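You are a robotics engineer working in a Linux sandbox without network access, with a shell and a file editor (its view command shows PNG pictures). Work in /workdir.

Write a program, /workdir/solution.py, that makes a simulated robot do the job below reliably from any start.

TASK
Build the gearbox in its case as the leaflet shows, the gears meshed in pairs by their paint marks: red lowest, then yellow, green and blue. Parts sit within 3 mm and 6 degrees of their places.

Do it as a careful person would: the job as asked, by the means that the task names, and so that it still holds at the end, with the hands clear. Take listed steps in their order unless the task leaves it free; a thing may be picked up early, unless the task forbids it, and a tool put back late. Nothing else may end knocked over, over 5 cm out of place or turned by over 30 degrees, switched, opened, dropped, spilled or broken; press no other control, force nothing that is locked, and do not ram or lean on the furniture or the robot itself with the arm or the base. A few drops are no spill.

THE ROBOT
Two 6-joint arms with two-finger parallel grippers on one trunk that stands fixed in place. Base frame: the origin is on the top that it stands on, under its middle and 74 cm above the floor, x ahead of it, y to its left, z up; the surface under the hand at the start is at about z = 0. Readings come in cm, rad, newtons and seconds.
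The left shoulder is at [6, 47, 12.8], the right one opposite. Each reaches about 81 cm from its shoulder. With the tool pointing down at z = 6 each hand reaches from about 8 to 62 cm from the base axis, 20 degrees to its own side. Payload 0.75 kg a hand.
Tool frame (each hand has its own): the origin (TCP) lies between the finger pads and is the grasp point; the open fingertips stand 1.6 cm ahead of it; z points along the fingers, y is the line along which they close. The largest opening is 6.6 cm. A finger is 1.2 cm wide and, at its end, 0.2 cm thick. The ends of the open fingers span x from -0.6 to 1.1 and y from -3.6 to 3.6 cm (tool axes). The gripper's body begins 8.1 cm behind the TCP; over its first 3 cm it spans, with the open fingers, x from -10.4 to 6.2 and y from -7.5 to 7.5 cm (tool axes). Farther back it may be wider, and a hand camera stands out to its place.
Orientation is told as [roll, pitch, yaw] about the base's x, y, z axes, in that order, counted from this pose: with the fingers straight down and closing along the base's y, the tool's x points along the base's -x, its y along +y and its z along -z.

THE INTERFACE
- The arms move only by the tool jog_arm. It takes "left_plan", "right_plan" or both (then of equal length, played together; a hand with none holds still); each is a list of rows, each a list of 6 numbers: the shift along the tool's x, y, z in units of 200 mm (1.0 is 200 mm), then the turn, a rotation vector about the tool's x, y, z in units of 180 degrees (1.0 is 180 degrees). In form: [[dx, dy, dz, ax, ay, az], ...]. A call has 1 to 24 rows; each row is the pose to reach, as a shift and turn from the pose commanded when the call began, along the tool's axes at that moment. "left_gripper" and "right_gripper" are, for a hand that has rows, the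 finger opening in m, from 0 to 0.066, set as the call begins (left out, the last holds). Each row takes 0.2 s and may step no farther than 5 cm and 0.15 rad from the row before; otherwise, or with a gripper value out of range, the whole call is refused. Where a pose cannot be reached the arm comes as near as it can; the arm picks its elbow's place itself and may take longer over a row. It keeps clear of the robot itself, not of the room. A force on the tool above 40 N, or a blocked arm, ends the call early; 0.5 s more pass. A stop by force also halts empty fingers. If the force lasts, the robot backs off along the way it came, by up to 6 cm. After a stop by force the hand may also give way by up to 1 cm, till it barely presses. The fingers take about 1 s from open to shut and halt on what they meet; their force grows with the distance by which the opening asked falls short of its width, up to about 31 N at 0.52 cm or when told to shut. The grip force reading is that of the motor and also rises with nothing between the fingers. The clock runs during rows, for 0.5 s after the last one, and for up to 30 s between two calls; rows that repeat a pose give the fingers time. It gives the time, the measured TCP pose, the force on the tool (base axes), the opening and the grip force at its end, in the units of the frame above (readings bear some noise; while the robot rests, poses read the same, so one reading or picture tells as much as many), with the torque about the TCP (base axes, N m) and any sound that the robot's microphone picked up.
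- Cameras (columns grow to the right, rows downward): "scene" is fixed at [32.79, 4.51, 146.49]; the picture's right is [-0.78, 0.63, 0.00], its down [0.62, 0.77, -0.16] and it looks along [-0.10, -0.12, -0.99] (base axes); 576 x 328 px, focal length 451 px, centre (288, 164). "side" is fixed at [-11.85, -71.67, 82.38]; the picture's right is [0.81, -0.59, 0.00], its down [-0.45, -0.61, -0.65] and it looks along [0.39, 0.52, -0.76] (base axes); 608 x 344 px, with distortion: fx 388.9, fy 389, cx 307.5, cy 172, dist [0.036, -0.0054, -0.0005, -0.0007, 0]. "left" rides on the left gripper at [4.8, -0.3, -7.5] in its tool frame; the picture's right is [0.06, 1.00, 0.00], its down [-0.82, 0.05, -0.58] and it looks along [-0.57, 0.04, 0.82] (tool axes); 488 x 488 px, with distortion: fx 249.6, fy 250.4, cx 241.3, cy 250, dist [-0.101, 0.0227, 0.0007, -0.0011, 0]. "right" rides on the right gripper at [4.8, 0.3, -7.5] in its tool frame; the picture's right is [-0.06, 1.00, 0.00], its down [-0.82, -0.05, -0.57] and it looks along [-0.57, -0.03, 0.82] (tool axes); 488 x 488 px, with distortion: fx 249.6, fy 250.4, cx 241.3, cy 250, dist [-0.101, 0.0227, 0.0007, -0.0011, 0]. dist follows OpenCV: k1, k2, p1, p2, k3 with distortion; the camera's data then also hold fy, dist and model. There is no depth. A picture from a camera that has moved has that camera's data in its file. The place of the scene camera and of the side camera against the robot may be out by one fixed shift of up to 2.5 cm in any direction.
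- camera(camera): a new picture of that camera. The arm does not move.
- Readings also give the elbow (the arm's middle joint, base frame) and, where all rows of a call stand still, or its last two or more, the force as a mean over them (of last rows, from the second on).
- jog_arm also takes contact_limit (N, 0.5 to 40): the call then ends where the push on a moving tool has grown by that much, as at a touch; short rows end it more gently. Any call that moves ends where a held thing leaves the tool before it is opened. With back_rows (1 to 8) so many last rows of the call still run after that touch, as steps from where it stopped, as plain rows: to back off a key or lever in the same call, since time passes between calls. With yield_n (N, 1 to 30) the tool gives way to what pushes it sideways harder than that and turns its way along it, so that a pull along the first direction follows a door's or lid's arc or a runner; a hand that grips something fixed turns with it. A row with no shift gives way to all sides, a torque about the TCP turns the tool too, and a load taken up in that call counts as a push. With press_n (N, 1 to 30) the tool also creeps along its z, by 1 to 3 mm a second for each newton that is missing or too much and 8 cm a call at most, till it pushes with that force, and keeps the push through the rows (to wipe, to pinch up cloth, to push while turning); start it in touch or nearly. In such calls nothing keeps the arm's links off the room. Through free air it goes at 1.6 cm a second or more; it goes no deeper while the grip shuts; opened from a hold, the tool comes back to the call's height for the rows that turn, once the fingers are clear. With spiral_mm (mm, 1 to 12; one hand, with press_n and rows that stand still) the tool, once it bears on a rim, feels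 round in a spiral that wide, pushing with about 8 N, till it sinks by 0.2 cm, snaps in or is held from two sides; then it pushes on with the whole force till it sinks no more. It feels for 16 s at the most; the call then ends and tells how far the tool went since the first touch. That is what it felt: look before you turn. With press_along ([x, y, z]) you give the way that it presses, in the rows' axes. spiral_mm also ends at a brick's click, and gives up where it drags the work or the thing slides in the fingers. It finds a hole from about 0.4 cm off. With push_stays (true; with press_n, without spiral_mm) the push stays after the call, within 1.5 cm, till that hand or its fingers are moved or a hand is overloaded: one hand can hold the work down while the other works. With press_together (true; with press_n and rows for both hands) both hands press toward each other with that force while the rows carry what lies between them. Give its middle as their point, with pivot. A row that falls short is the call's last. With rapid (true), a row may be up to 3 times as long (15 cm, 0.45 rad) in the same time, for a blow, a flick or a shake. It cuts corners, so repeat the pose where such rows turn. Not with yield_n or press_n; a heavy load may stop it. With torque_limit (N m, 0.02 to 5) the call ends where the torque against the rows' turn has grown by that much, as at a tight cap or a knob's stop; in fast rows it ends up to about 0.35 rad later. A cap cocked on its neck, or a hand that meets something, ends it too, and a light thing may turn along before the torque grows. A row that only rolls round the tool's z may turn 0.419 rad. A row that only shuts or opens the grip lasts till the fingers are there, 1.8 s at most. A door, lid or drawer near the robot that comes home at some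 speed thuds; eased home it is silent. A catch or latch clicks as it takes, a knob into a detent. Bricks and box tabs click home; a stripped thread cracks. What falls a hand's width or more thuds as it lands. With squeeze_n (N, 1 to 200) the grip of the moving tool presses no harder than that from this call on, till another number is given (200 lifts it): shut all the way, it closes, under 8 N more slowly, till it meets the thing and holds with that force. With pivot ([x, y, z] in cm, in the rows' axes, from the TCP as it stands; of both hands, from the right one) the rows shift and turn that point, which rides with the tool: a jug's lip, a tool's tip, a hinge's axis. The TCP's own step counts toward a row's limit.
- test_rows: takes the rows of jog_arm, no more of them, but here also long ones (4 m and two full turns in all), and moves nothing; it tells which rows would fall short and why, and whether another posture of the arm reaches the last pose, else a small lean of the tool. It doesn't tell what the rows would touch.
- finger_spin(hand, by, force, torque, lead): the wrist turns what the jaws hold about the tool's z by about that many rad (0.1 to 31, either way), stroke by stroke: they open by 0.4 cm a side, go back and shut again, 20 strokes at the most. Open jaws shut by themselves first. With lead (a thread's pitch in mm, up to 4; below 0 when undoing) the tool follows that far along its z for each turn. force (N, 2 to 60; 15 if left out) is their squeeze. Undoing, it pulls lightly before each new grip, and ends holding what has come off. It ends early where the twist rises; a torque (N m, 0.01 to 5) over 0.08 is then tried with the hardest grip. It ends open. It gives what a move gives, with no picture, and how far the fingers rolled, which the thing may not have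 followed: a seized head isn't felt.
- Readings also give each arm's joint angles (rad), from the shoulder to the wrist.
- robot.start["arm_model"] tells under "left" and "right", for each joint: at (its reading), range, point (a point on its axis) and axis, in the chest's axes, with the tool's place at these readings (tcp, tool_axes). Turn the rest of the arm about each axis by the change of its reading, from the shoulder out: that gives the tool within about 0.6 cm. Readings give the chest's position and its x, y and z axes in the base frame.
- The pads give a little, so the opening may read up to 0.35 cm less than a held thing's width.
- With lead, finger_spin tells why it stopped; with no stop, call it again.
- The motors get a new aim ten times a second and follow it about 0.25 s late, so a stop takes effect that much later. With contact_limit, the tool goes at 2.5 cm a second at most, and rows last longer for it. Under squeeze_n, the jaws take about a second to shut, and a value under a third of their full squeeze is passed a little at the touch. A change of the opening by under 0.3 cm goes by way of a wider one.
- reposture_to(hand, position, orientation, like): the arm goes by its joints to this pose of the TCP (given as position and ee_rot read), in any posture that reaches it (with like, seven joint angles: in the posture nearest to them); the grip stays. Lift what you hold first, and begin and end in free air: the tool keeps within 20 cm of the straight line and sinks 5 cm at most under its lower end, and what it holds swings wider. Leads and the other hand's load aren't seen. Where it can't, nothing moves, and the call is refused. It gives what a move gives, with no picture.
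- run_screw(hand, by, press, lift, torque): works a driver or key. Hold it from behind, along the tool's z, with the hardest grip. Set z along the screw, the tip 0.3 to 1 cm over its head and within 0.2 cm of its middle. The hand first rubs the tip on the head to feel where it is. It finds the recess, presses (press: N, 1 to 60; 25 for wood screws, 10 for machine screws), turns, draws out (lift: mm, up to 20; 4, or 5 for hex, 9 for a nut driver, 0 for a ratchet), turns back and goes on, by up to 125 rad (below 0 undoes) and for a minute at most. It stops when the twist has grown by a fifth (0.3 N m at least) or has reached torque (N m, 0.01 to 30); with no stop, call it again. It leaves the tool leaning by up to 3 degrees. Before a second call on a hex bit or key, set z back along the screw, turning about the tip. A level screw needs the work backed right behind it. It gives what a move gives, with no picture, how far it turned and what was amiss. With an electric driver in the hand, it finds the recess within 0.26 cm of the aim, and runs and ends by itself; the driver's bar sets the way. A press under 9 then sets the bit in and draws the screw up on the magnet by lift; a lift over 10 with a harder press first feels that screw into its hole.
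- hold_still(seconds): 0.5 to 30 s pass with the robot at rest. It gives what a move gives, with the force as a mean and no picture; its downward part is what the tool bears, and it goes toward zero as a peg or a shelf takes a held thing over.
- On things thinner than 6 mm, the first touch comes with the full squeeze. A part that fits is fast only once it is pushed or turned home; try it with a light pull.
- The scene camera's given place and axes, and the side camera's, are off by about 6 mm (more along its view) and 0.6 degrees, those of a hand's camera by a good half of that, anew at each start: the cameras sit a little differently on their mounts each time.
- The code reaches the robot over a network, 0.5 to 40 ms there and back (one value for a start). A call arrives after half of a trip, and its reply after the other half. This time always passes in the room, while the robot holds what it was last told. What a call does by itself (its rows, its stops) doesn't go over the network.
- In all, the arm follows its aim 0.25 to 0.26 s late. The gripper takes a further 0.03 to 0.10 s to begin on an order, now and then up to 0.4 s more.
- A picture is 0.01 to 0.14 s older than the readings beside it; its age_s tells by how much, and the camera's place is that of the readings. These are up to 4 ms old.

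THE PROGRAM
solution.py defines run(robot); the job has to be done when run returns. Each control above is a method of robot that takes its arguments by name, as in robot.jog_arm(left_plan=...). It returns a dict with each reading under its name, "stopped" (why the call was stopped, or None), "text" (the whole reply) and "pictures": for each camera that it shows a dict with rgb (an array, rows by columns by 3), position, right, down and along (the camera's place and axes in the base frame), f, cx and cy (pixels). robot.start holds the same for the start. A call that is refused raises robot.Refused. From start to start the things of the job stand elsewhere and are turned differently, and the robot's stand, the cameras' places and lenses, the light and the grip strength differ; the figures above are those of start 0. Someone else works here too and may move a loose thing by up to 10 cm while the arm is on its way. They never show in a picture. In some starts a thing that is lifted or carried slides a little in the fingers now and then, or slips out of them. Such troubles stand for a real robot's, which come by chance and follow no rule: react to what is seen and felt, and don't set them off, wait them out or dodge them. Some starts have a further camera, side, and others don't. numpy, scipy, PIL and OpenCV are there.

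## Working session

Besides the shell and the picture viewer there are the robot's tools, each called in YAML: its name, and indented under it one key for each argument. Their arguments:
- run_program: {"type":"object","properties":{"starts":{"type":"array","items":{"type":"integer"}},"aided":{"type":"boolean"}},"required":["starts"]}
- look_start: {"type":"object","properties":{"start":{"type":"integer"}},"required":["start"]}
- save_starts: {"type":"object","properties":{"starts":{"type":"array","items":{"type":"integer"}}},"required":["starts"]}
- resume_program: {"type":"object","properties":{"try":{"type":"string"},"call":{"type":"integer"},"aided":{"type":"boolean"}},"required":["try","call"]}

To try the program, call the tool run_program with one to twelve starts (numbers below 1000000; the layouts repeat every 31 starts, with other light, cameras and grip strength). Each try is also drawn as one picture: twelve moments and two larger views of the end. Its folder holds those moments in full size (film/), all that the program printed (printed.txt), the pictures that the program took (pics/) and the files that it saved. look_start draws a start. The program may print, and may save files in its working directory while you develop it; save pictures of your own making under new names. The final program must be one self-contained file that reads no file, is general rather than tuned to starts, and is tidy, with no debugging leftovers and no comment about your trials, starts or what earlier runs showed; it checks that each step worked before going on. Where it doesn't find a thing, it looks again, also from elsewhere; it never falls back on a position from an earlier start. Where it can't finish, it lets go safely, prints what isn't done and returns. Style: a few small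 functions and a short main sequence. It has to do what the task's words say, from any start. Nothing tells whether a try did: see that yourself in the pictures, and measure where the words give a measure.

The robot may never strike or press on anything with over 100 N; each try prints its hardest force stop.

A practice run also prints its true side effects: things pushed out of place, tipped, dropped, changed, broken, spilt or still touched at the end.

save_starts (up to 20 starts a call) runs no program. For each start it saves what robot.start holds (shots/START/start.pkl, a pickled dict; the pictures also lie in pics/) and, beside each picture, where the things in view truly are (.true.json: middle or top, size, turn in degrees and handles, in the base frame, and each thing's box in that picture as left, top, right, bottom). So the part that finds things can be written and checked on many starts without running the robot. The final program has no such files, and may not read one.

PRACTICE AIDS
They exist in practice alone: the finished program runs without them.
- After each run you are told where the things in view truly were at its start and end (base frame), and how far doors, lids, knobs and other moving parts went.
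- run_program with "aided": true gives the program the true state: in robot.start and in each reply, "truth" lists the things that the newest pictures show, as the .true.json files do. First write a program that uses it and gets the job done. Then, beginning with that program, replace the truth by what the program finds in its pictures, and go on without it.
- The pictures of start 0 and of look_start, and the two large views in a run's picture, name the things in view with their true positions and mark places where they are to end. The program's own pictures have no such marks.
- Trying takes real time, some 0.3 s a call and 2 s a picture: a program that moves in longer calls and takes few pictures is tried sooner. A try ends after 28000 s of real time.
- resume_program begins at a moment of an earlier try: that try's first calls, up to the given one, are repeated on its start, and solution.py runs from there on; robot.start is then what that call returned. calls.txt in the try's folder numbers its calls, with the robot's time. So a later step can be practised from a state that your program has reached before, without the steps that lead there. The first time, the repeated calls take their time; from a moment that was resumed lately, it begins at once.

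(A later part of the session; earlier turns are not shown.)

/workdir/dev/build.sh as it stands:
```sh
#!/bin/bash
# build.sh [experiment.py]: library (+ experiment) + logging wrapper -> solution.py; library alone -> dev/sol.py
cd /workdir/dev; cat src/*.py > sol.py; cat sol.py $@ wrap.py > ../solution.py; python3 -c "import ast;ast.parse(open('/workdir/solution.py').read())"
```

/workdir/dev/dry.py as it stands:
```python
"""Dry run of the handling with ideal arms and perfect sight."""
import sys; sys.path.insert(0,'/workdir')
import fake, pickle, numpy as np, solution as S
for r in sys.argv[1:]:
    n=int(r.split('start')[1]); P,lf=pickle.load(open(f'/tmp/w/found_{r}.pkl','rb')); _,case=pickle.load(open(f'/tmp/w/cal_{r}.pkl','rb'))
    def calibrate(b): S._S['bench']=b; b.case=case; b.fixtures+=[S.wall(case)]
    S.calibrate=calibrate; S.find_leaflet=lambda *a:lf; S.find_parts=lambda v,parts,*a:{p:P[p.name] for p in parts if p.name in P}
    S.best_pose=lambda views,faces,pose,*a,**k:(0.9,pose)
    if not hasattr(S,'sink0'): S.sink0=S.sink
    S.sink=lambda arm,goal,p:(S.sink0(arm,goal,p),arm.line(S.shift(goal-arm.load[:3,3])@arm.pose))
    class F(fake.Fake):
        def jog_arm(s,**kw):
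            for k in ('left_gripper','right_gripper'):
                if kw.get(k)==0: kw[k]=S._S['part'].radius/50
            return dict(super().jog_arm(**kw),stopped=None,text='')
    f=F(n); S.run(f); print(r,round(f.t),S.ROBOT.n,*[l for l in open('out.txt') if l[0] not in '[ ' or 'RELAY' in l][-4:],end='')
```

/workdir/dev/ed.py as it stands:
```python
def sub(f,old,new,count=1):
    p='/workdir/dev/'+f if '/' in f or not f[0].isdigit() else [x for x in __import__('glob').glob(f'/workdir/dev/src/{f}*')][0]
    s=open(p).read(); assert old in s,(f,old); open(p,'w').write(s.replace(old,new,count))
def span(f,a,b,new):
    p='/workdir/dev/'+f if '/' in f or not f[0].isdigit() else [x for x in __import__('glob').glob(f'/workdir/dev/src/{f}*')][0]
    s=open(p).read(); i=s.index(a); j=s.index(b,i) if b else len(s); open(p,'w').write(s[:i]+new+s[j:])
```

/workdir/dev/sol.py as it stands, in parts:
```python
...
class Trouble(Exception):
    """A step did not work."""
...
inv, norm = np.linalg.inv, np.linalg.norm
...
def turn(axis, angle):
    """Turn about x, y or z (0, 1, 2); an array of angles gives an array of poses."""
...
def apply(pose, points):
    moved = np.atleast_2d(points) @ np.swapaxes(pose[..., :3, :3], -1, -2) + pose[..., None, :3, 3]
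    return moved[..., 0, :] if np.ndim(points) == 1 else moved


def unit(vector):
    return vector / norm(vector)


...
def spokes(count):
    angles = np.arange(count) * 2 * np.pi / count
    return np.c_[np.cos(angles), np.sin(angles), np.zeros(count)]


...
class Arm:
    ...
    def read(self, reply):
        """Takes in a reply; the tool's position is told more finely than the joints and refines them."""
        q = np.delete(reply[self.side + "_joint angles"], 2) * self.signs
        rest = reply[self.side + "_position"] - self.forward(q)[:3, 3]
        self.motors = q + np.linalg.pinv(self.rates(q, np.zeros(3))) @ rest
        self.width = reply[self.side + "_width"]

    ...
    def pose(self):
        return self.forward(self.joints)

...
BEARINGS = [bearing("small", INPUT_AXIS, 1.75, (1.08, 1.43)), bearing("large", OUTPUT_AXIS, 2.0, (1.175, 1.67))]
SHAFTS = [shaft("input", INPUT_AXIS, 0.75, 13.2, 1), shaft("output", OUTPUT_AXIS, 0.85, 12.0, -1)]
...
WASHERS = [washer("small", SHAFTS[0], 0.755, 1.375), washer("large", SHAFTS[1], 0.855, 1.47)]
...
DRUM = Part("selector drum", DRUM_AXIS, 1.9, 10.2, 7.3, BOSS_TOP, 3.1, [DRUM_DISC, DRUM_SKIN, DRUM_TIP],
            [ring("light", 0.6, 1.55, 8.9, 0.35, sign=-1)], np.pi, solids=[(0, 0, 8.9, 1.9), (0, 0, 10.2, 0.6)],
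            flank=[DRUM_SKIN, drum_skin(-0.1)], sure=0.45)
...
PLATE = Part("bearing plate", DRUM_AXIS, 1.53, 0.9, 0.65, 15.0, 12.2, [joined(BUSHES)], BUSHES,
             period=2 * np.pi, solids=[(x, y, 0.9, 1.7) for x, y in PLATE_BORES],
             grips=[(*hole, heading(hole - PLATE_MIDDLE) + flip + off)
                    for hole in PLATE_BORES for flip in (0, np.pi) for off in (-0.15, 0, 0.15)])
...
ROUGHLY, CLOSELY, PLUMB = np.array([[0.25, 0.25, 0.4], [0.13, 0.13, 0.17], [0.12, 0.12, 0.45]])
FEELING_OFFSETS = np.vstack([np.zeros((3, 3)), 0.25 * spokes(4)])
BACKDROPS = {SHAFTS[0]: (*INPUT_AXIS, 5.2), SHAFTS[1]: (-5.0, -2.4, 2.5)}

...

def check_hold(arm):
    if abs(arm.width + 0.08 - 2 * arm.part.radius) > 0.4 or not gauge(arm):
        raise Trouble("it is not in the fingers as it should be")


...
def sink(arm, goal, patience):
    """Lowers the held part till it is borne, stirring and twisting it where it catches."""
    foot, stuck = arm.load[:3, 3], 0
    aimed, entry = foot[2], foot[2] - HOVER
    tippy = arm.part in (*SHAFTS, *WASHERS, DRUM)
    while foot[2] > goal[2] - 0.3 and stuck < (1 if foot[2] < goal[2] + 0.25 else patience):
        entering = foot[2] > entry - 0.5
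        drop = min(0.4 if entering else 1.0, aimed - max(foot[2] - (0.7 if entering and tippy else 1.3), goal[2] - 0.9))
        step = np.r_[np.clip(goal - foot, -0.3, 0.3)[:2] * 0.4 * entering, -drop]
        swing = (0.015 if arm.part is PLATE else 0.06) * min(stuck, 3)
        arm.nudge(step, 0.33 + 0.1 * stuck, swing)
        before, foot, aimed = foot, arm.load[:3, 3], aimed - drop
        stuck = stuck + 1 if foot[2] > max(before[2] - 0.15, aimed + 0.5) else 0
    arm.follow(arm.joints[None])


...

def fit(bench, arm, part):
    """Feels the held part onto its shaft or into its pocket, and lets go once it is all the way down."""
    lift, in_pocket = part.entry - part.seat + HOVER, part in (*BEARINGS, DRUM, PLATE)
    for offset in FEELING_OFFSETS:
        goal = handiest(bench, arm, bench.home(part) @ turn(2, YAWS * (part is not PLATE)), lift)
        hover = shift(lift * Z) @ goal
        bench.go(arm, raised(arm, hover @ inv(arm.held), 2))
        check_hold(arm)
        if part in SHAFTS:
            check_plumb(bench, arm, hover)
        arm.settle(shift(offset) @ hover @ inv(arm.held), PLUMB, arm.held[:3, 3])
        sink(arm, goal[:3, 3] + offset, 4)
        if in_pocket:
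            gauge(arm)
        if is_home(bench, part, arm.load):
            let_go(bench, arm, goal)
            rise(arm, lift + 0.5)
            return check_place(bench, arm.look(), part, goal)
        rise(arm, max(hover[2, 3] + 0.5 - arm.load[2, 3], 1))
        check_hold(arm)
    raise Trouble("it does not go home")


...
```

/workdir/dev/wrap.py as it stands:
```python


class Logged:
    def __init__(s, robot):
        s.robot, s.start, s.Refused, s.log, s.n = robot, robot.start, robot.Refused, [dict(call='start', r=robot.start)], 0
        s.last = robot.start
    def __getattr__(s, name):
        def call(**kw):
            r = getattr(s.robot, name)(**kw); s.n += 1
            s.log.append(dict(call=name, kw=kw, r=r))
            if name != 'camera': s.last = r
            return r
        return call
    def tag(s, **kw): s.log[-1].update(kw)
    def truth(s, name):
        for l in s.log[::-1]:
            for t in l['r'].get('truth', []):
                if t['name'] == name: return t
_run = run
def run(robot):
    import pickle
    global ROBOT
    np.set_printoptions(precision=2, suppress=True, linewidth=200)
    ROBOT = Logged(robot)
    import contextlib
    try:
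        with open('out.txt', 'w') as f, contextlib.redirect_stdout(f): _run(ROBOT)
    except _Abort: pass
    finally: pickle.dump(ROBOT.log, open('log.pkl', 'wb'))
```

```bash
cd /workdir/dev; python3 - <<'EOF'
from ed import *
sub('80', '''FEELING_OFFSETS = np.vstack([np.zeros((3, 3)), 0.25 * spokes(4)])
''', '')
sub('80', '''    tippy = arm.part in (*SHAFTS, *WASHERS, DRUM)
''', '''    tippy, pace = arm.part in (*SHAFTS, *WASHERS, DRUM), 0.22 if arm.part in (*BEARINGS, *WASHERS) else 0.4
''')
sub('80', 'drop = min(0.4 if entering else 1.0,', 'drop = min(pace if entering else 1.0,')
sub('80', '''def fit(bench, arm, part):''', '''def next_offset(part, offset, tipped):
    """Where to try next: a flat part that caught has tipped away from the edge that it met."""
    if part.height < 5 and part is not PLATE and norm(tipped[:2]) > 0.06:
        return offset + (0.13 if part in BEARINGS else -0.13) * unit(tipped * [1, 1, 0])
    return apply(turn(2, 2.4), 0.22 * unit(offset) if offset.any() else 0.03 * X)


def fit(bench, arm, part):''')
sub('80', '''    for offset in FEELING_OFFSETS:
''', '''    offset = np.zeros(3)
    for _ in range(7):
''')
sub('80', '''        sink(arm, goal[:3, 3] + offset, 4)
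''', '''        sink(arm, goal[:3, 3] + offset, 4)
        upright = arm.held[:3, 2]
''')
sub('80', '''        check_hold(arm)
    raise Trouble("it does not go home")''', '''        check_hold(arm)
        offset = next_offset(part, offset, arm.pose[:3, :3] @ (arm.held[:3, 2] - upright))
    raise Trouble("it does not go home")''')
EOF
grep -h -c "sink" ../runs/022_start*/out.txt | tr '\n' ' '; python3 - <<'EOF'
import glob,re,collections
# attempts per part over the last full runs
for run in ('020','021','022'):
    C=collections.defaultdict(list)
    for f in sorted(glob.glob(f'/workdir/runs/{run}_start*/out.txt')):
        for blk in open(f).read().split('=====')[1:]:
            name=blk.split(' T[')[0].strip().split('\n')[0]
            k=name.split()[-1]
            C[k].append(blk.count('  sink'))
    print(run,{k:dict(collections.Counter(v)) for k,v in C.items()})
EOF
```

```text
17 15 19 1 24 19 16 20 18 4 7 21 020 {}
021 {'bearing': {1: 19, 0: 2, 2: 1}, 'shaft': {1: 18, 2: 2}, 'gear': {1: 74, 0: 1}, 'washer': {1: 13, 2: 4}, 'drum': {1: 3, 3: 1, 5: 2, 2: 1, 9: 1}, 'plate': {1: 6}}
022 {'bearing': {1: 15, 2: 2, 0: 1, 5: 3, 3: 1, 7: 1}, 'shaft': {1: 16, 2: 2, 0: 1}, 'gear': {1: 72}, 'washer': {1: 10, 2: 6, 3: 2}, 'drum': {1: 6, 2: 1}, 'plate': {1: 6, 3: 1}}
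```

```bash
cd /workdir/dev; ./build.sh spy.py; cd /tmp/w; PYTHONPATH=$PYTHONPATH:/workdir/dev timeout 550 python3 /workdir/dev/dry.py 013_start8 2>&1 | tail -3; cd /workdir/runs; for d in 01[3-9]_* 02[0-2]_*; do n=${d##*start}; echo -n "$((n%31)):$(grep -c DONE $d/out.txt 2>/dev/null) "; done | tr ' ' '\n' | sort -t: -k1,1n -k2,2nr | awk -F: '!s[$1]++' | tr '\n' ' '
```

```text
013_start8 889 609 The gearbox is built.
0:16 1:16 2:16 3:13 4:16 5:1 6:16 7:16 8:16 9:16 10:16 11:13 12:16 14:16 16:14 19:16 20:0 21:0 23:0 24:14 26:16 28:0 29:0 30:16 
```

run_program:
  starts: [34,36,42,55,44,46,48,49,51,52,53,54]
  aided: true

```text
start 34: the program ran to its end; ended at 1535 s after 976 calls; force stops 0; side effects: none; picture: runs/027_start34/film.png
truly, at the start (base frame, cm): small ball bearing middle [25.3, 11.9, 0.6], turned 147.0 degrees; input shaft middle [52.2, 21.1, 7.0], turned -79.0 degrees; red marked input gear middle [39.6, 27.4, 0.9], turned -135.0 degrees; yellow marked input gear middle [15.9, 14.4, 0.9], turned -110.0 degrees; green marked input gear middle [29.2, 34.6, 0.9], turned 1.0 degrees; blue marked input gear middle [22.0, 36.1, 0.9], turned -75.0 degrees; small shaft washer middle [38.1, 36.4, 1.5], turned -104.0 degrees; large ball bearing middle [45.1, -18.2, 0.6], turned 18.0 degrees; output shaft middle [54.7, -10.2, 6.4], turned -87.0 degrees; red marked output gear middle [17.2, -25.0, 0.9], turned 51.0 degrees; yellow marked output gear middle [33.6, -22.9, 0.9], turned -59.0 degrees; green marked output gear middle [22.5, -2.6, 0.9], turned -140.0 degrees; blue marked output gear middle [37.3, -10.8, 0.9], turned -22.0 degrees; large shaft washer middle [42.1, -25.8, 1.5], turned -90.0 degrees; selector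 drum middle [65.5, 49.6, 5.1], turned -77.0 degrees; bearing plate middle [68.8, -22.9, 0.5], turned 111.0 degrees
truly, at the end (base frame, cm): small ball bearing middle [42.0, 12.2, 4.7], turned 157.0 degrees; input shaft middle [42.0, 12.2, 8.4], turned -122.0 degrees; red marked input gear middle [42.0, 12.2, 6.1], turned -135.0 degrees; yellow marked input gear middle [42.0, 12.2, 7.8], turned -93.0 degrees; green marked input gear middle [42.0, 12.2, 9.5], turned 3.0 degrees; blue marked input gear middle [41.9, 12.2, 11.2], turned -101.0 degrees; small shaft washer middle [42.0, 12.2, 12.1], turned -179.0 degrees; large ball bearing middle [42.0, 7.8, 4.7], turned 30.0 degrees; output shaft middle [42.0, 7.8, 7.8], turned -76.0 degrees; red marked output gear middle [42.0, 7.8, 6.1], turned -19.0 degrees; yellow marked output gear middle [42.0, 7.8, 7.8], turned -73.0 degrees; green marked output gear middle [42.1, 7.8, 9.5], turned -157.0 degrees; blue marked output gear middle [42.0, 7.8, 11.2], turned -53.0 degrees; large shaft washer middle [42.1, 7.8, 12.1], turned 179.0 degrees; selector drum middle [47.6, 10.8, 8.2], turned -58.0 degrees; bearing plate middle [68.8, -22.9, 0.5], turned 111.0 degrees

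start 36: the program ran to its end; ended at 1256 s after 760 calls; force stops 0; side effects: none; picture: runs/027_start36/film.png
truly, at the start (base frame, cm): small ball bearing middle [19.1, 36.9, 0.6], turned 98.0 degrees; input shaft middle [45.3, 26.4, 7.0], turned -72.0 degrees; red marked input gear middle [44.7, 16.4, 0.9], turned 37.0 degrees; yellow marked input gear middle [26.4, 13.4, 0.9], turned 137.0 degrees; green marked input gear middle [24.9, 24.9, 0.9], turned -117.0 degrees; blue marked input gear middle [9.6, 22.9, 0.9], turned -90.0 degrees; small shaft washer middle [38.0, 36.6, 1.5], turned -110.0 degrees; large ball bearing middle [19.7, -30.7, 0.6], turned 88.0 degrees; output shaft middle [48.8, -20.0, 6.4], turned -110.0 degrees; red marked output gear middle [18.2, -22.6, 0.9], turned -92.0 degrees; yellow marked output gear middle [30.5, -19.0, 0.9], turned -137.0 degrees; green marked output gear middle [21.9, 3.8, 0.9], turned -165.0 degrees; blue marked output gear middle [45.5, -3.1, 0.9], turned -89.0 degrees; large shaft washer middle [33.2, -33.8, 1.5], turned -102.0 degrees; selector drum middle [49.4, 46.9, 1.9], turned -6.0 degrees; bearing plate middle [48.0, -32.8, 0.5], turned -152.0 degrees
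truly, at the end (base frame, cm): small ball bearing middle [37.0, 7.2, 4.7], turned 48.0 degrees; input shaft middle [37.0, 7.2, 8.4], turned -103.0 degrees; red marked input gear middle [37.0, 7.2, 6.1], turned 80.0 degrees; yellow marked input gear middle [37.0, 7.3, 7.8], turned 73.0 degrees; green marked input gear middle [37.0, 7.2, 9.5], turned -121.0 degrees; blue marked input gear middle [37.0, 7.3, 11.2], turned 72.0 degrees; small shaft washer middle [37.0, 7.2, 12.1], turned 178.0 degrees; large ball bearing middle [37.0, 2.8, 4.7], turned 98.0 degrees; output shaft middle [37.0, 2.8, 7.8], turned -79.0 degrees; red marked output gear middle [37.0, 2.8, 6.1], turned -91.0 degrees; yellow marked output gear middle [37.0, 2.8, 7.8], turned -127.0 degrees; green marked output gear middle [37.0, 2.8, 9.5], turned -115.0 degrees; blue marked output gear middle [37.0, 2.8, 11.2], turned -131.0 degrees; large shaft washer middle [37.0, 2.8, 12.1], turned 175.0 degrees; selector drum middle [42.6, 5.8, 8.2], turned 161.0 degrees; bearing plate middle [39.7, 5.0, 12.6], turned -90.0 degrees

start 42: the program ran to its end; ended at 1135 s after 688 calls; force stops 0; side effects: none; picture: runs/027_start42/film.png
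truly, at the start (base frame, cm): small ball bearing middle [55.5, 28.9, 0.6], turned 86.0 degrees; input shaft middle [41.5, 22.6, 7.0], turned -89.0 degrees; red marked input gear middle [45.8, 14.8, 0.9], turned -89.0 degrees; yellow marked input gear middle [25.5, 16.2, 0.9], turned -68.0 degrees; green marked input gear middle [33.9, 19.2, 0.9], turned 98.0 degrees; blue marked input gear middle [23.0, 25.5, 0.9], turned -108.0 degrees; small shaft washer middle [27.4, 38.1, 1.5], turned -63.0 degrees; large ball bearing middle [23.3, -41.6, 0.6], turned 43.0 degrees; output shaft middle [42.5, -12.1, 6.4], turned -66.0 degrees; red marked output gear middle [13.8, -28.6, 0.9], turned -23.0 degrees; yellow marked output gear middle [40.5, -22.2, 0.9], turned -157.0 degrees; green marked output gear middle [8.4, -15.5, 0.9], turned -30.0 degrees; blue marked output gear middle [23.8, -23.2, 0.9], turned 77.0 degrees; large shaft washer middle [24.9, -33.0, 1.5], turned -118.0 degrees; selector drum middle [42.3, 8.7, 5.1], turned -89.0 degrees; bearing plate middle [53.9, -28.7, 0.5], turned 118.0 degrees
truly, at the end (base frame, cm): small ball bearing middle [32.0, 2.2, 4.7], turned 105.0 degrees; input shaft middle [32.0, 2.3, 8.4], turned -129.0 degrees; yellow marked input gear middle [32.0, 2.3, 7.8], turned -85.0 degrees; blue marked input gear middle [31.9, 2.3, 11.2], turned -123.0 degrees; small shaft washer middle [32.0, 2.3, 12.1], turned -9.0 degrees; large ball bearing middle [32.0, -2.2, 4.7], turned 83.0 degrees; output shaft middle [32.0, -2.2, 7.8], turned -53.0 degrees; red marked output gear middle [32.0, -2.2, 6.1], turned -26.0 degrees; yellow marked output gear middle [32.0, -2.2, 7.8], turned -122.0 degrees; green marked output gear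 middle [31.9, -2.1, 9.5], turned -24.0 degrees; blue marked output gear middle [31.9, -2.1, 11.2], turned 87.0 degrees; large shaft washer middle [31.9, -2.1, 12.1], turned -173.0 degrees; selector drum middle [37.6, 0.8, 8.2], turned -118.0 degrees; bearing plate middle [34.6, 0.0, 12.6], turned -91.0 degrees; washer rest middle [27.4, 38.1, 0.7], turned -63.0 degrees; washer rest middle [24.9, -33.0, 0.7], turned -118.0 degrees

start 55: the program ran to its end; ended at 1575 s after 936 calls; force stops 0; side effects: none; picture: runs/027_start55/film.png
truly, at the start (base frame, cm): small ball bearing middle [13.8, 32.9, 0.6], turned -111.0 degrees; input shaft middle [57.3, 20.8, 7.0], turned -75.0 degrees; red marked input gear middle [42.0, 17.2, 0.9], turned 17.0 degrees; yellow marked input gear middle [29.9, 24.1, 0.9], turned -26.0 degrees; green marked input gear middle [42.6, 26.4, 0.9], turned -78.0 degrees; blue marked input gear middle [34.3, 33.8, 0.9], turned -13.0 degrees; small shaft washer middle [42.0, 42.6, 1.5], turned -81.0 degrees; large ball bearing middle [28.8, -10.1, 0.6], turned 125.0 degrees; output shaft middle [53.3, -20.0, 6.4], turned -103.0 degrees; red marked output gear middle [29.3, -37.5, 0.9], turned -114.0 degrees; yellow marked output gear middle [40.0, -26.0, 0.9], turned -68.0 degrees; green marked output gear middle [27.3, -24.4, 0.9], turned -61.0 degrees; blue marked output gear middle [41.0, -17.5, 0.9], turned 21.0 degrees; large shaft washer middle [50.5, -30.1, 1.5], turned -94.0 degrees; selector drum middle [67.2, 29.2, 1.9], turned -106.0 degrees; bearing plate middle [50.2, -49.5, 0.5], turned -128.0 degrees
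truly, at the end (base frame, cm): small ball bearing middle [42.0, 2.2, 4.7], turned 37.0 degrees; input shaft middle [42.0, 2.2, 8.4], turned -99.0 degrees; red marked input gear middle [42.0, 2.2, 6.1], turned 7.0 degrees; yellow marked input gear middle [42.0, 2.2, 7.8], turned -28.0 degrees; green marked input gear middle [42.0, 2.2, 9.5], turned -110.0 degrees; blue marked input gear middle [42.0, 2.2, 11.2], turned -44.0 degrees; small shaft washer middle [42.0, 2.2, 12.1], turned 11.0 degrees; large ball bearing middle [42.0, -2.2, 4.7], turned 155.0 degrees; output shaft middle [42.0, -2.2, 7.8], turned -74.0 degrees; red marked output gear middle [42.0, -2.2, 6.1], turned -74.0 degrees; yellow marked output gear middle [42.0, -2.2, 7.8], turned -37.0 degrees; green marked output gear middle [42.0, -2.2, 9.5], turned -45.0 degrees; blue marked output gear middle [41.9, -2.2, 11.2], turned 39.0 degrees; selector drum middle [14.8, 5.1, 1.9], turned -60.0 degrees; bearing plate middle [50.2, -49.5, 0.5], turned -128.0 degrees; washer rest middle [50.5, -30.1, 0.7], turned -94.0 degrees

start 44: the program ran to its end; ended at 1190 s after 710 calls; force stops 0; side effects: none; picture: runs/027_start44/film.png
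truly, at the start (base frame, cm): small ball bearing middle [39.2, 38.4, 0.6], turned -174.0 degrees; input shaft middle [42.5, 21.5, 7.0], turned -90.0 degrees; red marked input gear middle [34.6, 15.3, 0.9], turned 141.0 degrees; yellow marked input gear middle [28.1, 14.8, 0.9], turned -11.0 degrees; green marked input gear middle [33.5, 30.5, 0.9], turned 40.0 degrees; blue marked input gear middle [14.8, 17.9, 0.9], turned -48.0 degrees; small shaft washer middle [23.0, 42.5, 1.5], turned -67.0 degrees; large ball bearing middle [33.0, -46.8, 0.6], turned -39.0 degrees; output shaft middle [42.1, -15.0, 6.4], turned -76.0 degrees; red marked output gear middle [9.0, -21.1, 0.9], turned -35.0 degrees; yellow marked output gear middle [25.8, -29.7, 0.9], turned -152.0 degrees; green marked output gear middle [22.1, -16.8, 0.9], turned 24.0 degrees; blue marked output gear middle [21.2, -4.5, 0.9], turned 71.0 degrees; large shaft washer middle [25.8, -38.1, 1.5], turned -89.0 degrees; selector drum middle [43.1, 13.5, 5.1], turned -25.0 degrees; bearing plate middle [48.8, -41.0, 0.5], turned 14.0 degrees
truly, at the end (base frame, cm): small ball bearing middle [32.0, 2.2, 4.7], turned 157.0 degrees; input shaft middle [32.0, 2.2, 8.4], turned -126.0 degrees; green marked input gear middle [32.0, 2.2, 9.5], turned -52.0 degrees; blue marked input gear middle [32.0, 2.3, 11.2], turned -43.0 degrees; small shaft washer middle [32.0, 2.2, 12.1], turned -10.0 degrees; large ball bearing middle [32.0, -2.2, 4.7], turned 31.0 degrees; output shaft middle [32.0, -2.2, 7.8], turned -57.0 degrees; red marked output gear middle [32.0, -2.2, 6.1], turned -50.0 degrees; yellow marked output gear middle [32.0, -2.2, 7.8], turned -127.0 degrees; green marked output gear middle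 [32.0, -2.1, 9.5], turned 45.0 degrees; blue marked output gear middle [32.0, -2.1, 11.2], turned 152.0 degrees; large shaft washer middle [32.0, -2.2, 12.1], turned -171.0 degrees; selector drum middle [37.6, 0.8, 8.2], turned 8.0 degrees; bearing plate middle [34.7, 0.0, 12.6], turned -90.0 degrees; washer rest middle [25.8, -38.1, 0.7], turned -89.0 degrees; washer rest middle [23.0, 42.5, 0.7], turned -67.0 degrees

start 46: the program ran to its end; ended at 1107 s after 664 calls; force stops 0; side effects: none; picture: runs/027_start46/film.png
truly, at the start (base frame, cm): small ball bearing middle [20.8, 33.0, 0.6], turned 104.0 degrees; input shaft middle [47.5, 16.8, 7.0], turned -86.0 degrees; red marked input gear middle [29.9, 19.5, 0.9], turned -80.0 degrees; yellow marked input gear middle [37.9, 29.4, 0.9], turned 73.0 degrees; green marked input gear middle [30.5, 36.1, 0.9], turned -124.0 degrees; blue marked input gear middle [21.8, 19.4, 0.9], turned 62.0 degrees; small shaft washer middle [26.5, 44.8, 1.5], turned -56.0 degrees; large ball bearing middle [56.8, -30.5, 0.6], turned -106.0 degrees; output shaft middle [48.3, -20.5, 6.4], turned -96.0 degrees; red marked output gear middle [19.2, -27.9, 0.9], turned 57.0 degrees; yellow marked output gear middle [30.9, -17.3, 0.9], turned -77.0 degrees; green marked output gear middle [21.5, -6.6, 0.9], turned -63.0 degrees; blue marked output gear middle [48.0, -3.4, 0.9], turned -88.0 degrees; large shaft washer middle [35.2, -30.1, 1.5], turned -84.0 degrees; selector drum middle [22.8, 11.0, 5.1], turned -171.0 degrees; bearing plate middle [35.0, -43.5, 0.5], turned 4.0 degrees
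truly, at the end (base frame, cm): small ball bearing middle [37.0, 7.2, 4.7], turned 95.0 degrees; input shaft middle [37.0, 7.2, 8.4], turned -124.0 degrees; red marked input gear middle [37.0, 7.2, 6.1], turned -95.0 degrees; yellow marked input gear middle [37.0, 7.2, 7.8], turned 28.0 degrees; green marked input gear middle [36.9, 7.2, 9.5], turned -161.0 degrees; blue marked input gear middle [36.9, 7.2, 11.2], turned 58.0 degrees; small shaft washer middle [36.9, 7.2, 12.1], turned -19.0 degrees; large ball bearing middle [37.0, 2.8, 4.7], turned -57.0 degrees; output shaft middle [37.0, 2.8, 7.8], turned -75.0 degrees; red marked output gear middle [37.0, 2.8, 6.1], turned 61.0 degrees; yellow marked output gear middle [37.0, 2.8, 7.8], turned -64.0 degrees; green marked output gear middle [37.0, 2.8, 9.5], turned -75.0 degrees; blue marked output gear middle [36.9, 2.8, 11.2], turned -113.0 degrees; large shaft washer middle [37.0, 2.8, 12.1], turned -179.0 degrees; selector drum middle [42.6, 5.8, 8.2], turned -151.0 degrees; bearing plate middle [39.6, 4.9, 12.6], turned -89.0 degrees

start 48: the program ran to its end; ended at 1101 s after 659 calls; force stops 0; side effects: none; picture: runs/027_start48/film.png
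truly, at the start (base frame, cm): small ball bearing middle [18.6, 54.9, 0.6], turned -176.0 degrees; input shaft middle [38.1, 21.3, 7.0], turned -92.0 degrees; red marked input gear middle [27.3, 21.2, 0.9], turned -12.0 degrees; yellow marked input gear middle [10.1, 17.1, 0.9], turned -170.0 degrees; green marked input gear middle [19.9, 35.7, 0.9], turned -101.0 degrees; blue marked input gear middle [3.2, 31.6, 0.9], turned -7.0 degrees; small shaft washer middle [27.4, 43.4, 1.5], turned -96.0 degrees; large ball bearing middle [42.0, -39.6, 0.6], turned 85.0 degrees; output shaft middle [36.9, -6.4, 6.4], turned -85.0 degrees; red marked output gear middle [14.2, -18.9, 0.9], turned 49.0 degrees; yellow marked output gear middle [27.6, -25.2, 0.9], turned -106.0 degrees; green marked output gear middle [10.3, 7.1, 0.9], turned 33.0 degrees; blue marked output gear middle [22.7, -13.5, 0.9], turned 70.0 degrees; large shaft washer middle [32.0, -33.4, 1.5], turned -115.0 degrees; selector drum middle [29.7, 27.7, 5.1], turned -55.0 degrees; bearing plate middle [44.0, -27.6, 0.5], turned -79.0 degrees
truly, at the end (base frame, cm): small ball bearing middle [27.0, 7.2, 4.7], turned 57.0 degrees; input shaft middle [27.0, 7.2, 8.4], turned -123.0 degrees; red marked input gear middle [27.0, 7.2, 6.1], turned 171.0 degrees; yellow marked input gear middle [27.0, 7.3, 7.8], turned -161.0 degrees; green marked input gear middle [27.0, 7.3, 9.5], turned -115.0 degrees; blue marked input gear middle [27.0, 7.3, 11.2], turned 10.0 degrees; small shaft washer middle [27.0, 7.3, 12.1], turned -168.0 degrees; large ball bearing middle [27.0, 2.8, 4.7], turned 144.0 degrees; output shaft middle [27.0, 2.8, 7.8], turned -73.0 degrees; red marked output gear middle [27.0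, 2.8, 6.1], turned 51.0 degrees; yellow marked output gear middle [27.0, 2.8, 7.8], turned -93.0 degrees; green marked output gear middle [27.0, 2.9, 9.5], turned -57.0 degrees; blue marked output gear middle [27.0, 2.9, 11.2], turned 80.0 degrees; large shaft washer middle [27.0, 2.8, 12.1], turned -159.0 degrees; selector drum middle [32.6, 5.8, 8.2], turned -18.0 degrees; bearing plate middle [29.7, 5.0, 12.6], turned -91.0 degrees

start 49: the program ran to its end; ended at 1180 s after 705 calls; force stops 0; side effects: none; picture: runs/027_start49/film.png
truly, at the start (base frame, cm): small ball bearing middle [8.3, 33.3, 0.6], turned 66.0 degrees; input shaft middle [46.7, 18.5, 7.0], turned -96.0 degrees; red marked input gear middle [36.9, 11.8, 0.9], turned -45.0 degrees; yellow marked input gear middle [26.1, 9.4, 0.9], turned 118.0 degrees; green marked input gear middle [25.5, 17.8, 0.9], turned -82.0 degrees; blue marked input gear middle [16.0, 22.3, 0.9], turned 179.0 degrees; small shaft washer middle [26.4, 36.4, 1.5], turned -104.0 degrees; large ball bearing middle [18.6, -19.8, 0.6], turned -104.0 degrees; output shaft middle [46.1, -16.9, 6.4], turned -92.0 degrees; red marked output gear middle [15.7, -29.6, 0.9], turned -41.0 degrees; yellow marked output gear middle [25.9, -37.1, 0.9], turned -3.0 degrees; green marked output gear middle [23.2, -12.6, 0.9], turned 3.0 degrees; blue marked output gear middle [31.9, -23.4, 0.9], turned -22.0 degrees; large shaft washer middle [36.8, -33.8, 1.5], turned -70.0 degrees; selector drum middle [47.1, 35.4, 5.1], turned 43.0 degrees; bearing plate middle [50.5, -43.0, 0.5], turned -162.0 degrees
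truly, at the end (base frame, cm): small ball bearing middle [37.0, -2.8, 4.7], turned -127.0 degrees; input shaft middle [37.0, -2.8, 8.4], turned -116.0 degrees; red marked input gear middle [37.0, -2.8, 6.1], turned -130.0 degrees; yellow marked input gear middle [37.0, -2.8, 7.8], turned 113.0 degrees; green marked input gear middle [37.0, -2.8, 9.5], turned -69.0 degrees; blue marked input gear middle [36.9, -2.8, 11.2], turned -160.0 degrees; small shaft washer middle [36.9, -2.8, 12.1], turned 9.0 degrees; large ball bearing middle [37.0, -7.2, 4.7], turned -83.0 degrees; output shaft middle [37.0, -7.2, 7.8], turned -72.0 degrees; red marked output gear middle [37.0, -7.2, 6.1], turned -47.0 degrees; yellow marked output gear middle [37.0, -7.2, 7.8], turned 31.0 degrees; green marked output gear middle [37.0, -7.2, 9.5], turned 47.0 degrees; blue marked output gear middle [37.0, -7.2, 11.2], turned -15.0 degrees; large shaft washer middle [37.0, -7.2, 12.1], turned -2.0 degrees; selector drum middle [42.6, -4.2, 8.2], turned 16.0 degrees; bearing plate middle [39.6, -5.1, 12.6], turned -90.0 degrees

start 51: the program ran to its end; ended at 1411 s after 841 calls; force stops 0; side effects: none; picture: runs/027_start51/film.png
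truly, at the start (base frame, cm): small ball bearing middle [69.9, 27.9, 0.6], turned 67.0 degrees; input shaft middle [50.9, 15.3, 7.0], turned -91.0 degrees; red marked input gear middle [34.9, 15.1, 0.9], turned -82.0 degrees; yellow marked input gear middle [23.2, 12.6, 0.9], turned -55.0 degrees; green marked input gear middle [42.5, 30.2, 0.9], turned -108.0 degrees; blue marked input gear middle [32.1, 25.9, 0.9], turned 90.0 degrees; small shaft washer middle [42.2, 43.1, 1.5], turned -110.0 degrees; large ball bearing middle [50.5, -22.5, 0.6], turned -99.0 degrees; output shaft middle [50.2, -14.3, 6.4], turned -112.0 degrees; red marked output gear middle [16.1, -20.7, 0.9], turned -120.0 degrees; yellow marked output gear middle [48.6, -30.6, 0.9], turned 79.0 degrees; green marked output gear middle [31.6, -12.2, 0.9], turned -31.0 degrees; blue marked output gear middle [36.8, -21.4, 0.9], turned 12.0 degrees; large shaft washer middle [33.1, -36.7, 1.5], turned -85.0 degrees; selector drum middle [59.5, 26.0, 5.1], turned 7.0 degrees; bearing plate middle [57.1, -40.7, 0.5], turned -92.0 degrees
truly, at the end (base frame, cm): small ball bearing middle [42.0, 2.2, 4.7], turned -7.0 degrees; input shaft middle [42.0, 2.2, 8.4], turned -114.0 degrees; red marked input gear middle [42.0, 2.2, 6.1], turned 137.0 degrees; yellow marked input gear middle [42.0, 2.2, 7.8], turned -53.0 degrees; green marked input gear middle [42.0, 2.2, 9.5], turned -170.0 degrees; blue marked input gear middle [42.0, 2.2, 11.2], turned 68.0 degrees; small shaft washer middle [41.9, 2.2, 12.1], turned 11.0 degrees; large ball bearing middle [42.0, -2.2, 4.7], turned -82.0 degrees; output shaft middle [42.0, -2.2, 7.8], turned -96.0 degrees; red marked output gear middle [42.0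, -2.2, 6.1], turned -137.0 degrees; yellow marked output gear middle [42.0, -2.2, 7.8], turned 126.0 degrees; green marked output gear middle [42.0, -2.2, 9.5], turned -2.0 degrees; blue marked output gear middle [42.0, -2.2, 11.2], turned 25.0 degrees; large shaft washer middle [42.0, -2.2, 12.1], turned 167.0 degrees; selector drum middle [47.6, 0.8, 8.2], turned -24.0 degrees; bearing plate middle [44.7, -0.1, 12.6], turned -90.0 degrees

start 52: the program ran to its end; ended at 1145 s after 702 calls; force stops 0; side effects: none; picture: runs/027_start52/film.png
truly, at the start (base frame, cm): small ball bearing middle [33.8, 46.4, 0.6], turned 30.0 degrees; input shaft middle [27.8, 27.7, 7.0], turned -96.0 degrees; red marked input gear middle [25.6, 16.5, 0.9], turned -63.0 degrees; yellow marked input gear middle [15.2, 18.2, 0.9], turned -66.0 degrees; green marked input gear middle [19.9, 32.8, 0.9], turned 91.0 degrees; blue marked input gear middle [4.9, 29.7, 0.9], turned 146.0 degrees; large ball bearing middle [19.8, -39.4, 0.6], turned -9.0 degrees; output shaft middle [39.6, -15.6, 6.4], turned -66.0 degrees; red marked output gear middle [9.8, -29.4, 0.9], turned -71.0 degrees; yellow marked output gear middle [19.6, -18.7, 0.9], turned -77.0 degrees; green marked output gear middle [21.0, -29.4, 0.9], turned 29.0 degrees; blue marked output gear middle [28.6, -20.8, 0.9], turned -21.0 degrees; large shaft washer middle [28.6, -31.2, 1.5], turned -87.0 degrees; selector drum middle [53.0, 27.8, 5.1], turned 9.0 degrees; bearing plate middle [41.8, -34.8, 0.5], turned -146.0 degrees; shaft block middle [27.8, 27.7, 1.5], turned -96.0 degrees
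truly, at the end (base frame, cm): small ball bearing middle [27.0, 2.2, 4.7], turned -42.0 degrees; input shaft middle [27.0, 2.2, 8.4], turned -124.0 degrees; red marked input gear middle [27.0, 2.2, 6.1], turned -46.0 degrees; yellow marked input gear middle [27.0, 2.2, 7.8], turned -65.0 degrees; blue marked input gear middle [27.0, 2.2, 11.2], turned 153.0 degrees; small shaft washer middle [27.0, 2.2, 12.1], turned 180.0 degrees; large ball bearing middle [27.0, -2.2, 4.7], turned 31.0 degrees; output shaft middle [27.0, -2.2, 7.8], turned -30.0 degrees; red marked output gear middle [27.0, -2.2, 6.1], turned 160.0 degrees; yellow marked output gear middle [27.0, -2.2, 7.8], turned -66.0 degrees; green marked output gear middle [27.0, -2.2, 9.5], turned 22.0 degrees; blue marked output gear middle [27.0, -2.2, 11.2], turned 8.0 degrees; large shaft washer middle [27.0, -2.2, 12.1], turned 0.0 degrees; selector drum middle [32.6, 0.8, 8.2], turned -25.0 degrees; bearing plate middle [29.7, -0.1, 12.6], turned -90.0 degrees; washer rest middle [20.7, 40.0, 0.7], turned -103.0 degrees

start 53: the program ran to its end; ended at 1416 s after 847 calls; force stops 0; side effects: none; picture: runs/027_start53/film.png
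truly, at the start (base frame, cm): small ball bearing middle [29.7, 24.3, 0.6], turned 53.0 degrees; input shaft middle [53.0, 10.9, 7.0], turned -71.0 degrees; red marked input gear middle [43.2, 19.0, 0.9], turned 130.0 degrees; yellow marked input gear middle [29.3, 13.6, 0.9], turned 105.0 degrees; green marked input gear middle [38.3, 31.5, 0.9], turned 97.0 degrees; blue marked input gear middle [14.5, 14.0, 0.9], turned 170.0 degrees; small shaft washer middle [45.9, 40.7, 1.5], turned -67.0 degrees; large ball bearing middle [33.6, -22.9, 0.6], turned -152.0 degrees; output shaft middle [53.3, -15.8, 6.4], turned -94.0 degrees; red marked output gear middle [17.1, -18.6, 0.9], turned 84.0 degrees; yellow marked output gear middle [49.3, -27.2, 0.9], turned -156.0 degrees; green marked output gear middle [31.2, -2.0, 0.9], turned 48.0 degrees; blue marked output gear middle [41.4, -15.8, 0.9], turned -115.0 degrees; large shaft washer middle [43.7, -41.2, 1.5], turned -105.0 degrees; selector drum middle [32.9, 48.6, 5.1], turned 36.0 degrees; bearing plate middle [55.4, -37.1, 0.5], turned 96.0 degrees
truly, at the end (base frame, cm): small ball bearing middle [42.0, 2.2, 4.7], turned 31.0 degrees; input shaft middle [42.0, 2.2, 8.4], turned -91.0 degrees; red marked input gear middle [42.0, 2.2, 6.1], turned 125.0 degrees; yellow marked input gear middle [42.0, 2.3, 7.8], turned 102.0 degrees; green marked input gear middle [42.0, 2.2, 9.5], turned 69.0 degrees; blue marked input gear middle [42.0, 2.2, 11.2], turned -147.0 degrees; small shaft washer middle [42.0, 2.2, 12.1], turned 10.0 degrees; output shaft middle [42.0, -2.2, 7.8], turned -73.0 degrees; red marked output gear middle [42.0, -2.2, 6.1], turned 75.0 degrees; yellow marked output gear middle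 [42.0, -2.2, 7.8], turned -120.0 degrees; green marked output gear middle [42.0, -2.2, 9.5], turned 135.0 degrees; blue marked output gear middle [42.0, -2.2, 11.2], turned -108.0 degrees; large shaft washer middle [42.0, -2.2, 12.1], turned 180.0 degrees; selector drum middle [47.6, 0.8, 8.2], turned 0.0 degrees; bearing plate middle [44.7, 0.0, 12.6], turned -90.0 degrees; washer rest middle [43.7, -41.2, 0.7], turned -105.0 degrees

start 54: the program ran to its end; ended at 1574 s after 947 calls; force stops 0; side effects: none; picture: runs/027_start54/film.png
truly, at the start (base frame, cm): small ball bearing middle [17.0, 29.4, 0.6], turned 92.0 degrees; input shaft middle [53.6, 21.9, 7.0], turned -68.0 degrees; red marked input gear middle [41.4, 12.6, 0.9], turned -164.0 degrees; yellow marked input gear middle [31.0, 24.0, 0.9], turned 107.0 degrees; green marked input gear middle [41.7, 30.5, 0.9], turned -66.0 degrees; blue marked input gear middle [39.4, 22.9, 0.9], turned -176.0 degrees; small shaft washer middle [33.6, 38.5, 1.5], turned -122.0 degrees; large ball bearing middle [27.6, -11.2, 0.6], turned -178.0 degrees; output shaft middle [49.8, -17.9, 6.4], turned -93.0 degrees; red marked output gear middle [20.3, -34.6, 0.9], turned 165.0 degrees; yellow marked output gear middle [28.7, -29.5, 0.9], turned -96.0 degrees; green marked output gear middle [42.6, -26.7, 0.9], turned -86.0 degrees; blue marked output gear middle [35.2, -17.2, 0.9], turned 105.0 degrees; large shaft washer middle [44.6, -41.9, 1.5], turned -118.0 degrees; selector drum middle [61.2, 29.3, 5.1], turned -90.0 degrees; bearing plate middle [56.8, -34.7, 0.5], turned 136.0 degrees
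truly, at the end (base frame, cm): small ball bearing middle [42.0, 2.2, 4.7], turned 91.0 degrees; input shaft middle [42.0, 2.2, 8.4], turned -106.0 degrees; red marked input gear middle [42.0, 2.2, 6.1], turned -139.0 degrees; yellow marked input gear middle [42.0, 2.3, 7.8], turned 107.0 degrees; green marked input gear middle [42.0, 2.3, 9.5], turned -85.0 degrees; blue marked input gear middle [42.0, 2.3, 11.2], turned 167.0 degrees; small shaft washer middle [42.0, 2.2, 12.1], turned 11.0 degrees; large ball bearing middle [42.0, -2.2, 4.7], turned -143.0 degrees; output shaft middle [42.0, -2.2, 7.8], turned -76.0 degrees; red marked output gear middle [42.0, -2.2, 6.1], turned 74.0 degrees; yellow marked output gear middle [42.0, -2.2, 7.8], turned -66.0 degrees; green marked output gear middle [42.0, -2.2, 9.5], turned -53.0 degrees; blue marked output gear middle [42.0, -2.1, 11.2], turned 121.0 degrees; large shaft washer middle [42.0, -2.2, 12.1], turned 179.0 degrees; selector drum middle [47.6, 0.8, 8.2], turned -111.0 degrees; bearing plate middle [44.7, -0.1, 12.6], turned -91.0 degrees
```

```bash
cd /workdir/dev; cp -r src /tmp/src_027; cat > att.py <<'EOF'
import glob,re,collections,sys
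C=collections.defaultdict(list)
for f in sorted(glob.glob(f'/workdir/runs/{sys.argv[1]}_start*/out.txt')):
    s=[]
    for blk in open(f).read().split('=====')[1:]:
        name=blk.split(' T[')[0].strip().split('\n')[0].strip()
        k=name.split()[-1]; n=blk.count('  sink')-blk.count('RELAY')
        C[k].append(n)
        if n!=1 or '\nThe ' in blk.replace('The gearbox',''): s.append(f"{''.join(w[0] for w in name.replace('marked ','').split())}:{n}"+'!'*len(re.findall(r'\nThe (?!gearbox)',blk)))
    print(f.split('/')[-2],*s, '|', open(f).read().strip().split('\n')[-1][:60])
print({k:dict(collections.Counter(v)) for k,v in C.items()})
EOF
python3 att.py 027; grep -H "^The \|^Stopped" ../runs/027_*/out.txt | grep -v "gearbox is built" | cut -c9-190
```

```text
027_start34 sbb:1! lbb:3! rog:2 yog:1!! gig:1! bp:-3!!! | The bearing plate: it is no longer where it was.
027_start36 lbb:2 big:1! | The gearbox is built.
027_start42 sbb:2 | The gearbox is built.
027_start44 lbb:2 bp:1! | The gearbox is built.
027_start46 lbb:2 | The gearbox is built.
027_start48 | The gearbox is built.
027_start49 rig:1! | The gearbox is built.
027_start51 lbb:2 rig:1! sd:6!! | The gearbox is built.
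027_start52 gog:1! | The gearbox is built.
027_start53 lbb:9 | The gearbox is built.
027_start54 lbb:12! is:2 sd:3 | The gearbox is built.
027_start55 lbb:2 sd:8!!! | The selector drum: it is no longer where it was.
{'bearing': {1: 15, 3: 1, 2: 6, 9: 1, 12: 1}, 'shaft': {1: 23, 2: 1}, 'gear': {1: 95, 2: 1}, 'washer': {1: 24}, 'drum': {1: 9, 6: 1, 3: 1, 8: 1}, 'plate': {-3: 1, 1: 10}}
027_start34/out.txt:The small ball bearing: it is not in the fingers as it should be.
027_start34/out.txt:The large ball bearing: it cannot be put there as it is held.
027_start34/out.txt:The yellow marked output gear: the right arm was stopped (stopped in row 9 (right hand): the held thing left the tool; the commanded pose is now the measured one)
027_start34/out.txt:The yellow marked output gear: it is not in the fingers as it should be.
027_start34/out.txt:The green marked input gear: it is no longer where it was.
027_start34/out.txt:The bearing plate: it is no longer where it was.
027_start34/out.txt:The bearing plate: it is no longer where it was.
027_start34/out.txt:The bearing plate: it is no longer where it was.
027_start36/out.txt:The blue marked input gear: it is no longer where it was.
027_start44/out.txt:The bearing plate: the right arm was stopped (stopped in row 9 (right hand): the held thing left the tool; the commanded pose is now the measured one).
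027_start49/out.txt:The red marked input gear: it is no longer where it was.
027_start51/out.txt:The red marked input gear: the left arm was stopped (stopped in row 10 (left hand): the held thing left the tool; the commanded pose is now the measured one).
027_start51/out.txt:The selector drum: it is not in the fingers as it should be.
027_start51/out.txt:The selector drum: it cannot be put there as it is held.
027_start52/out.txt:The green marked output gear: it is no longer where it was.
027_start54/out.txt:The large ball bearing: it does not go home.
027_start55/out.txt:The selector drum: it does not go home.
027_start55/out.txt:The selector drum: it is no longer where it was.
027_start55/out.txt:The selector drum: it is no longer where it was.
```

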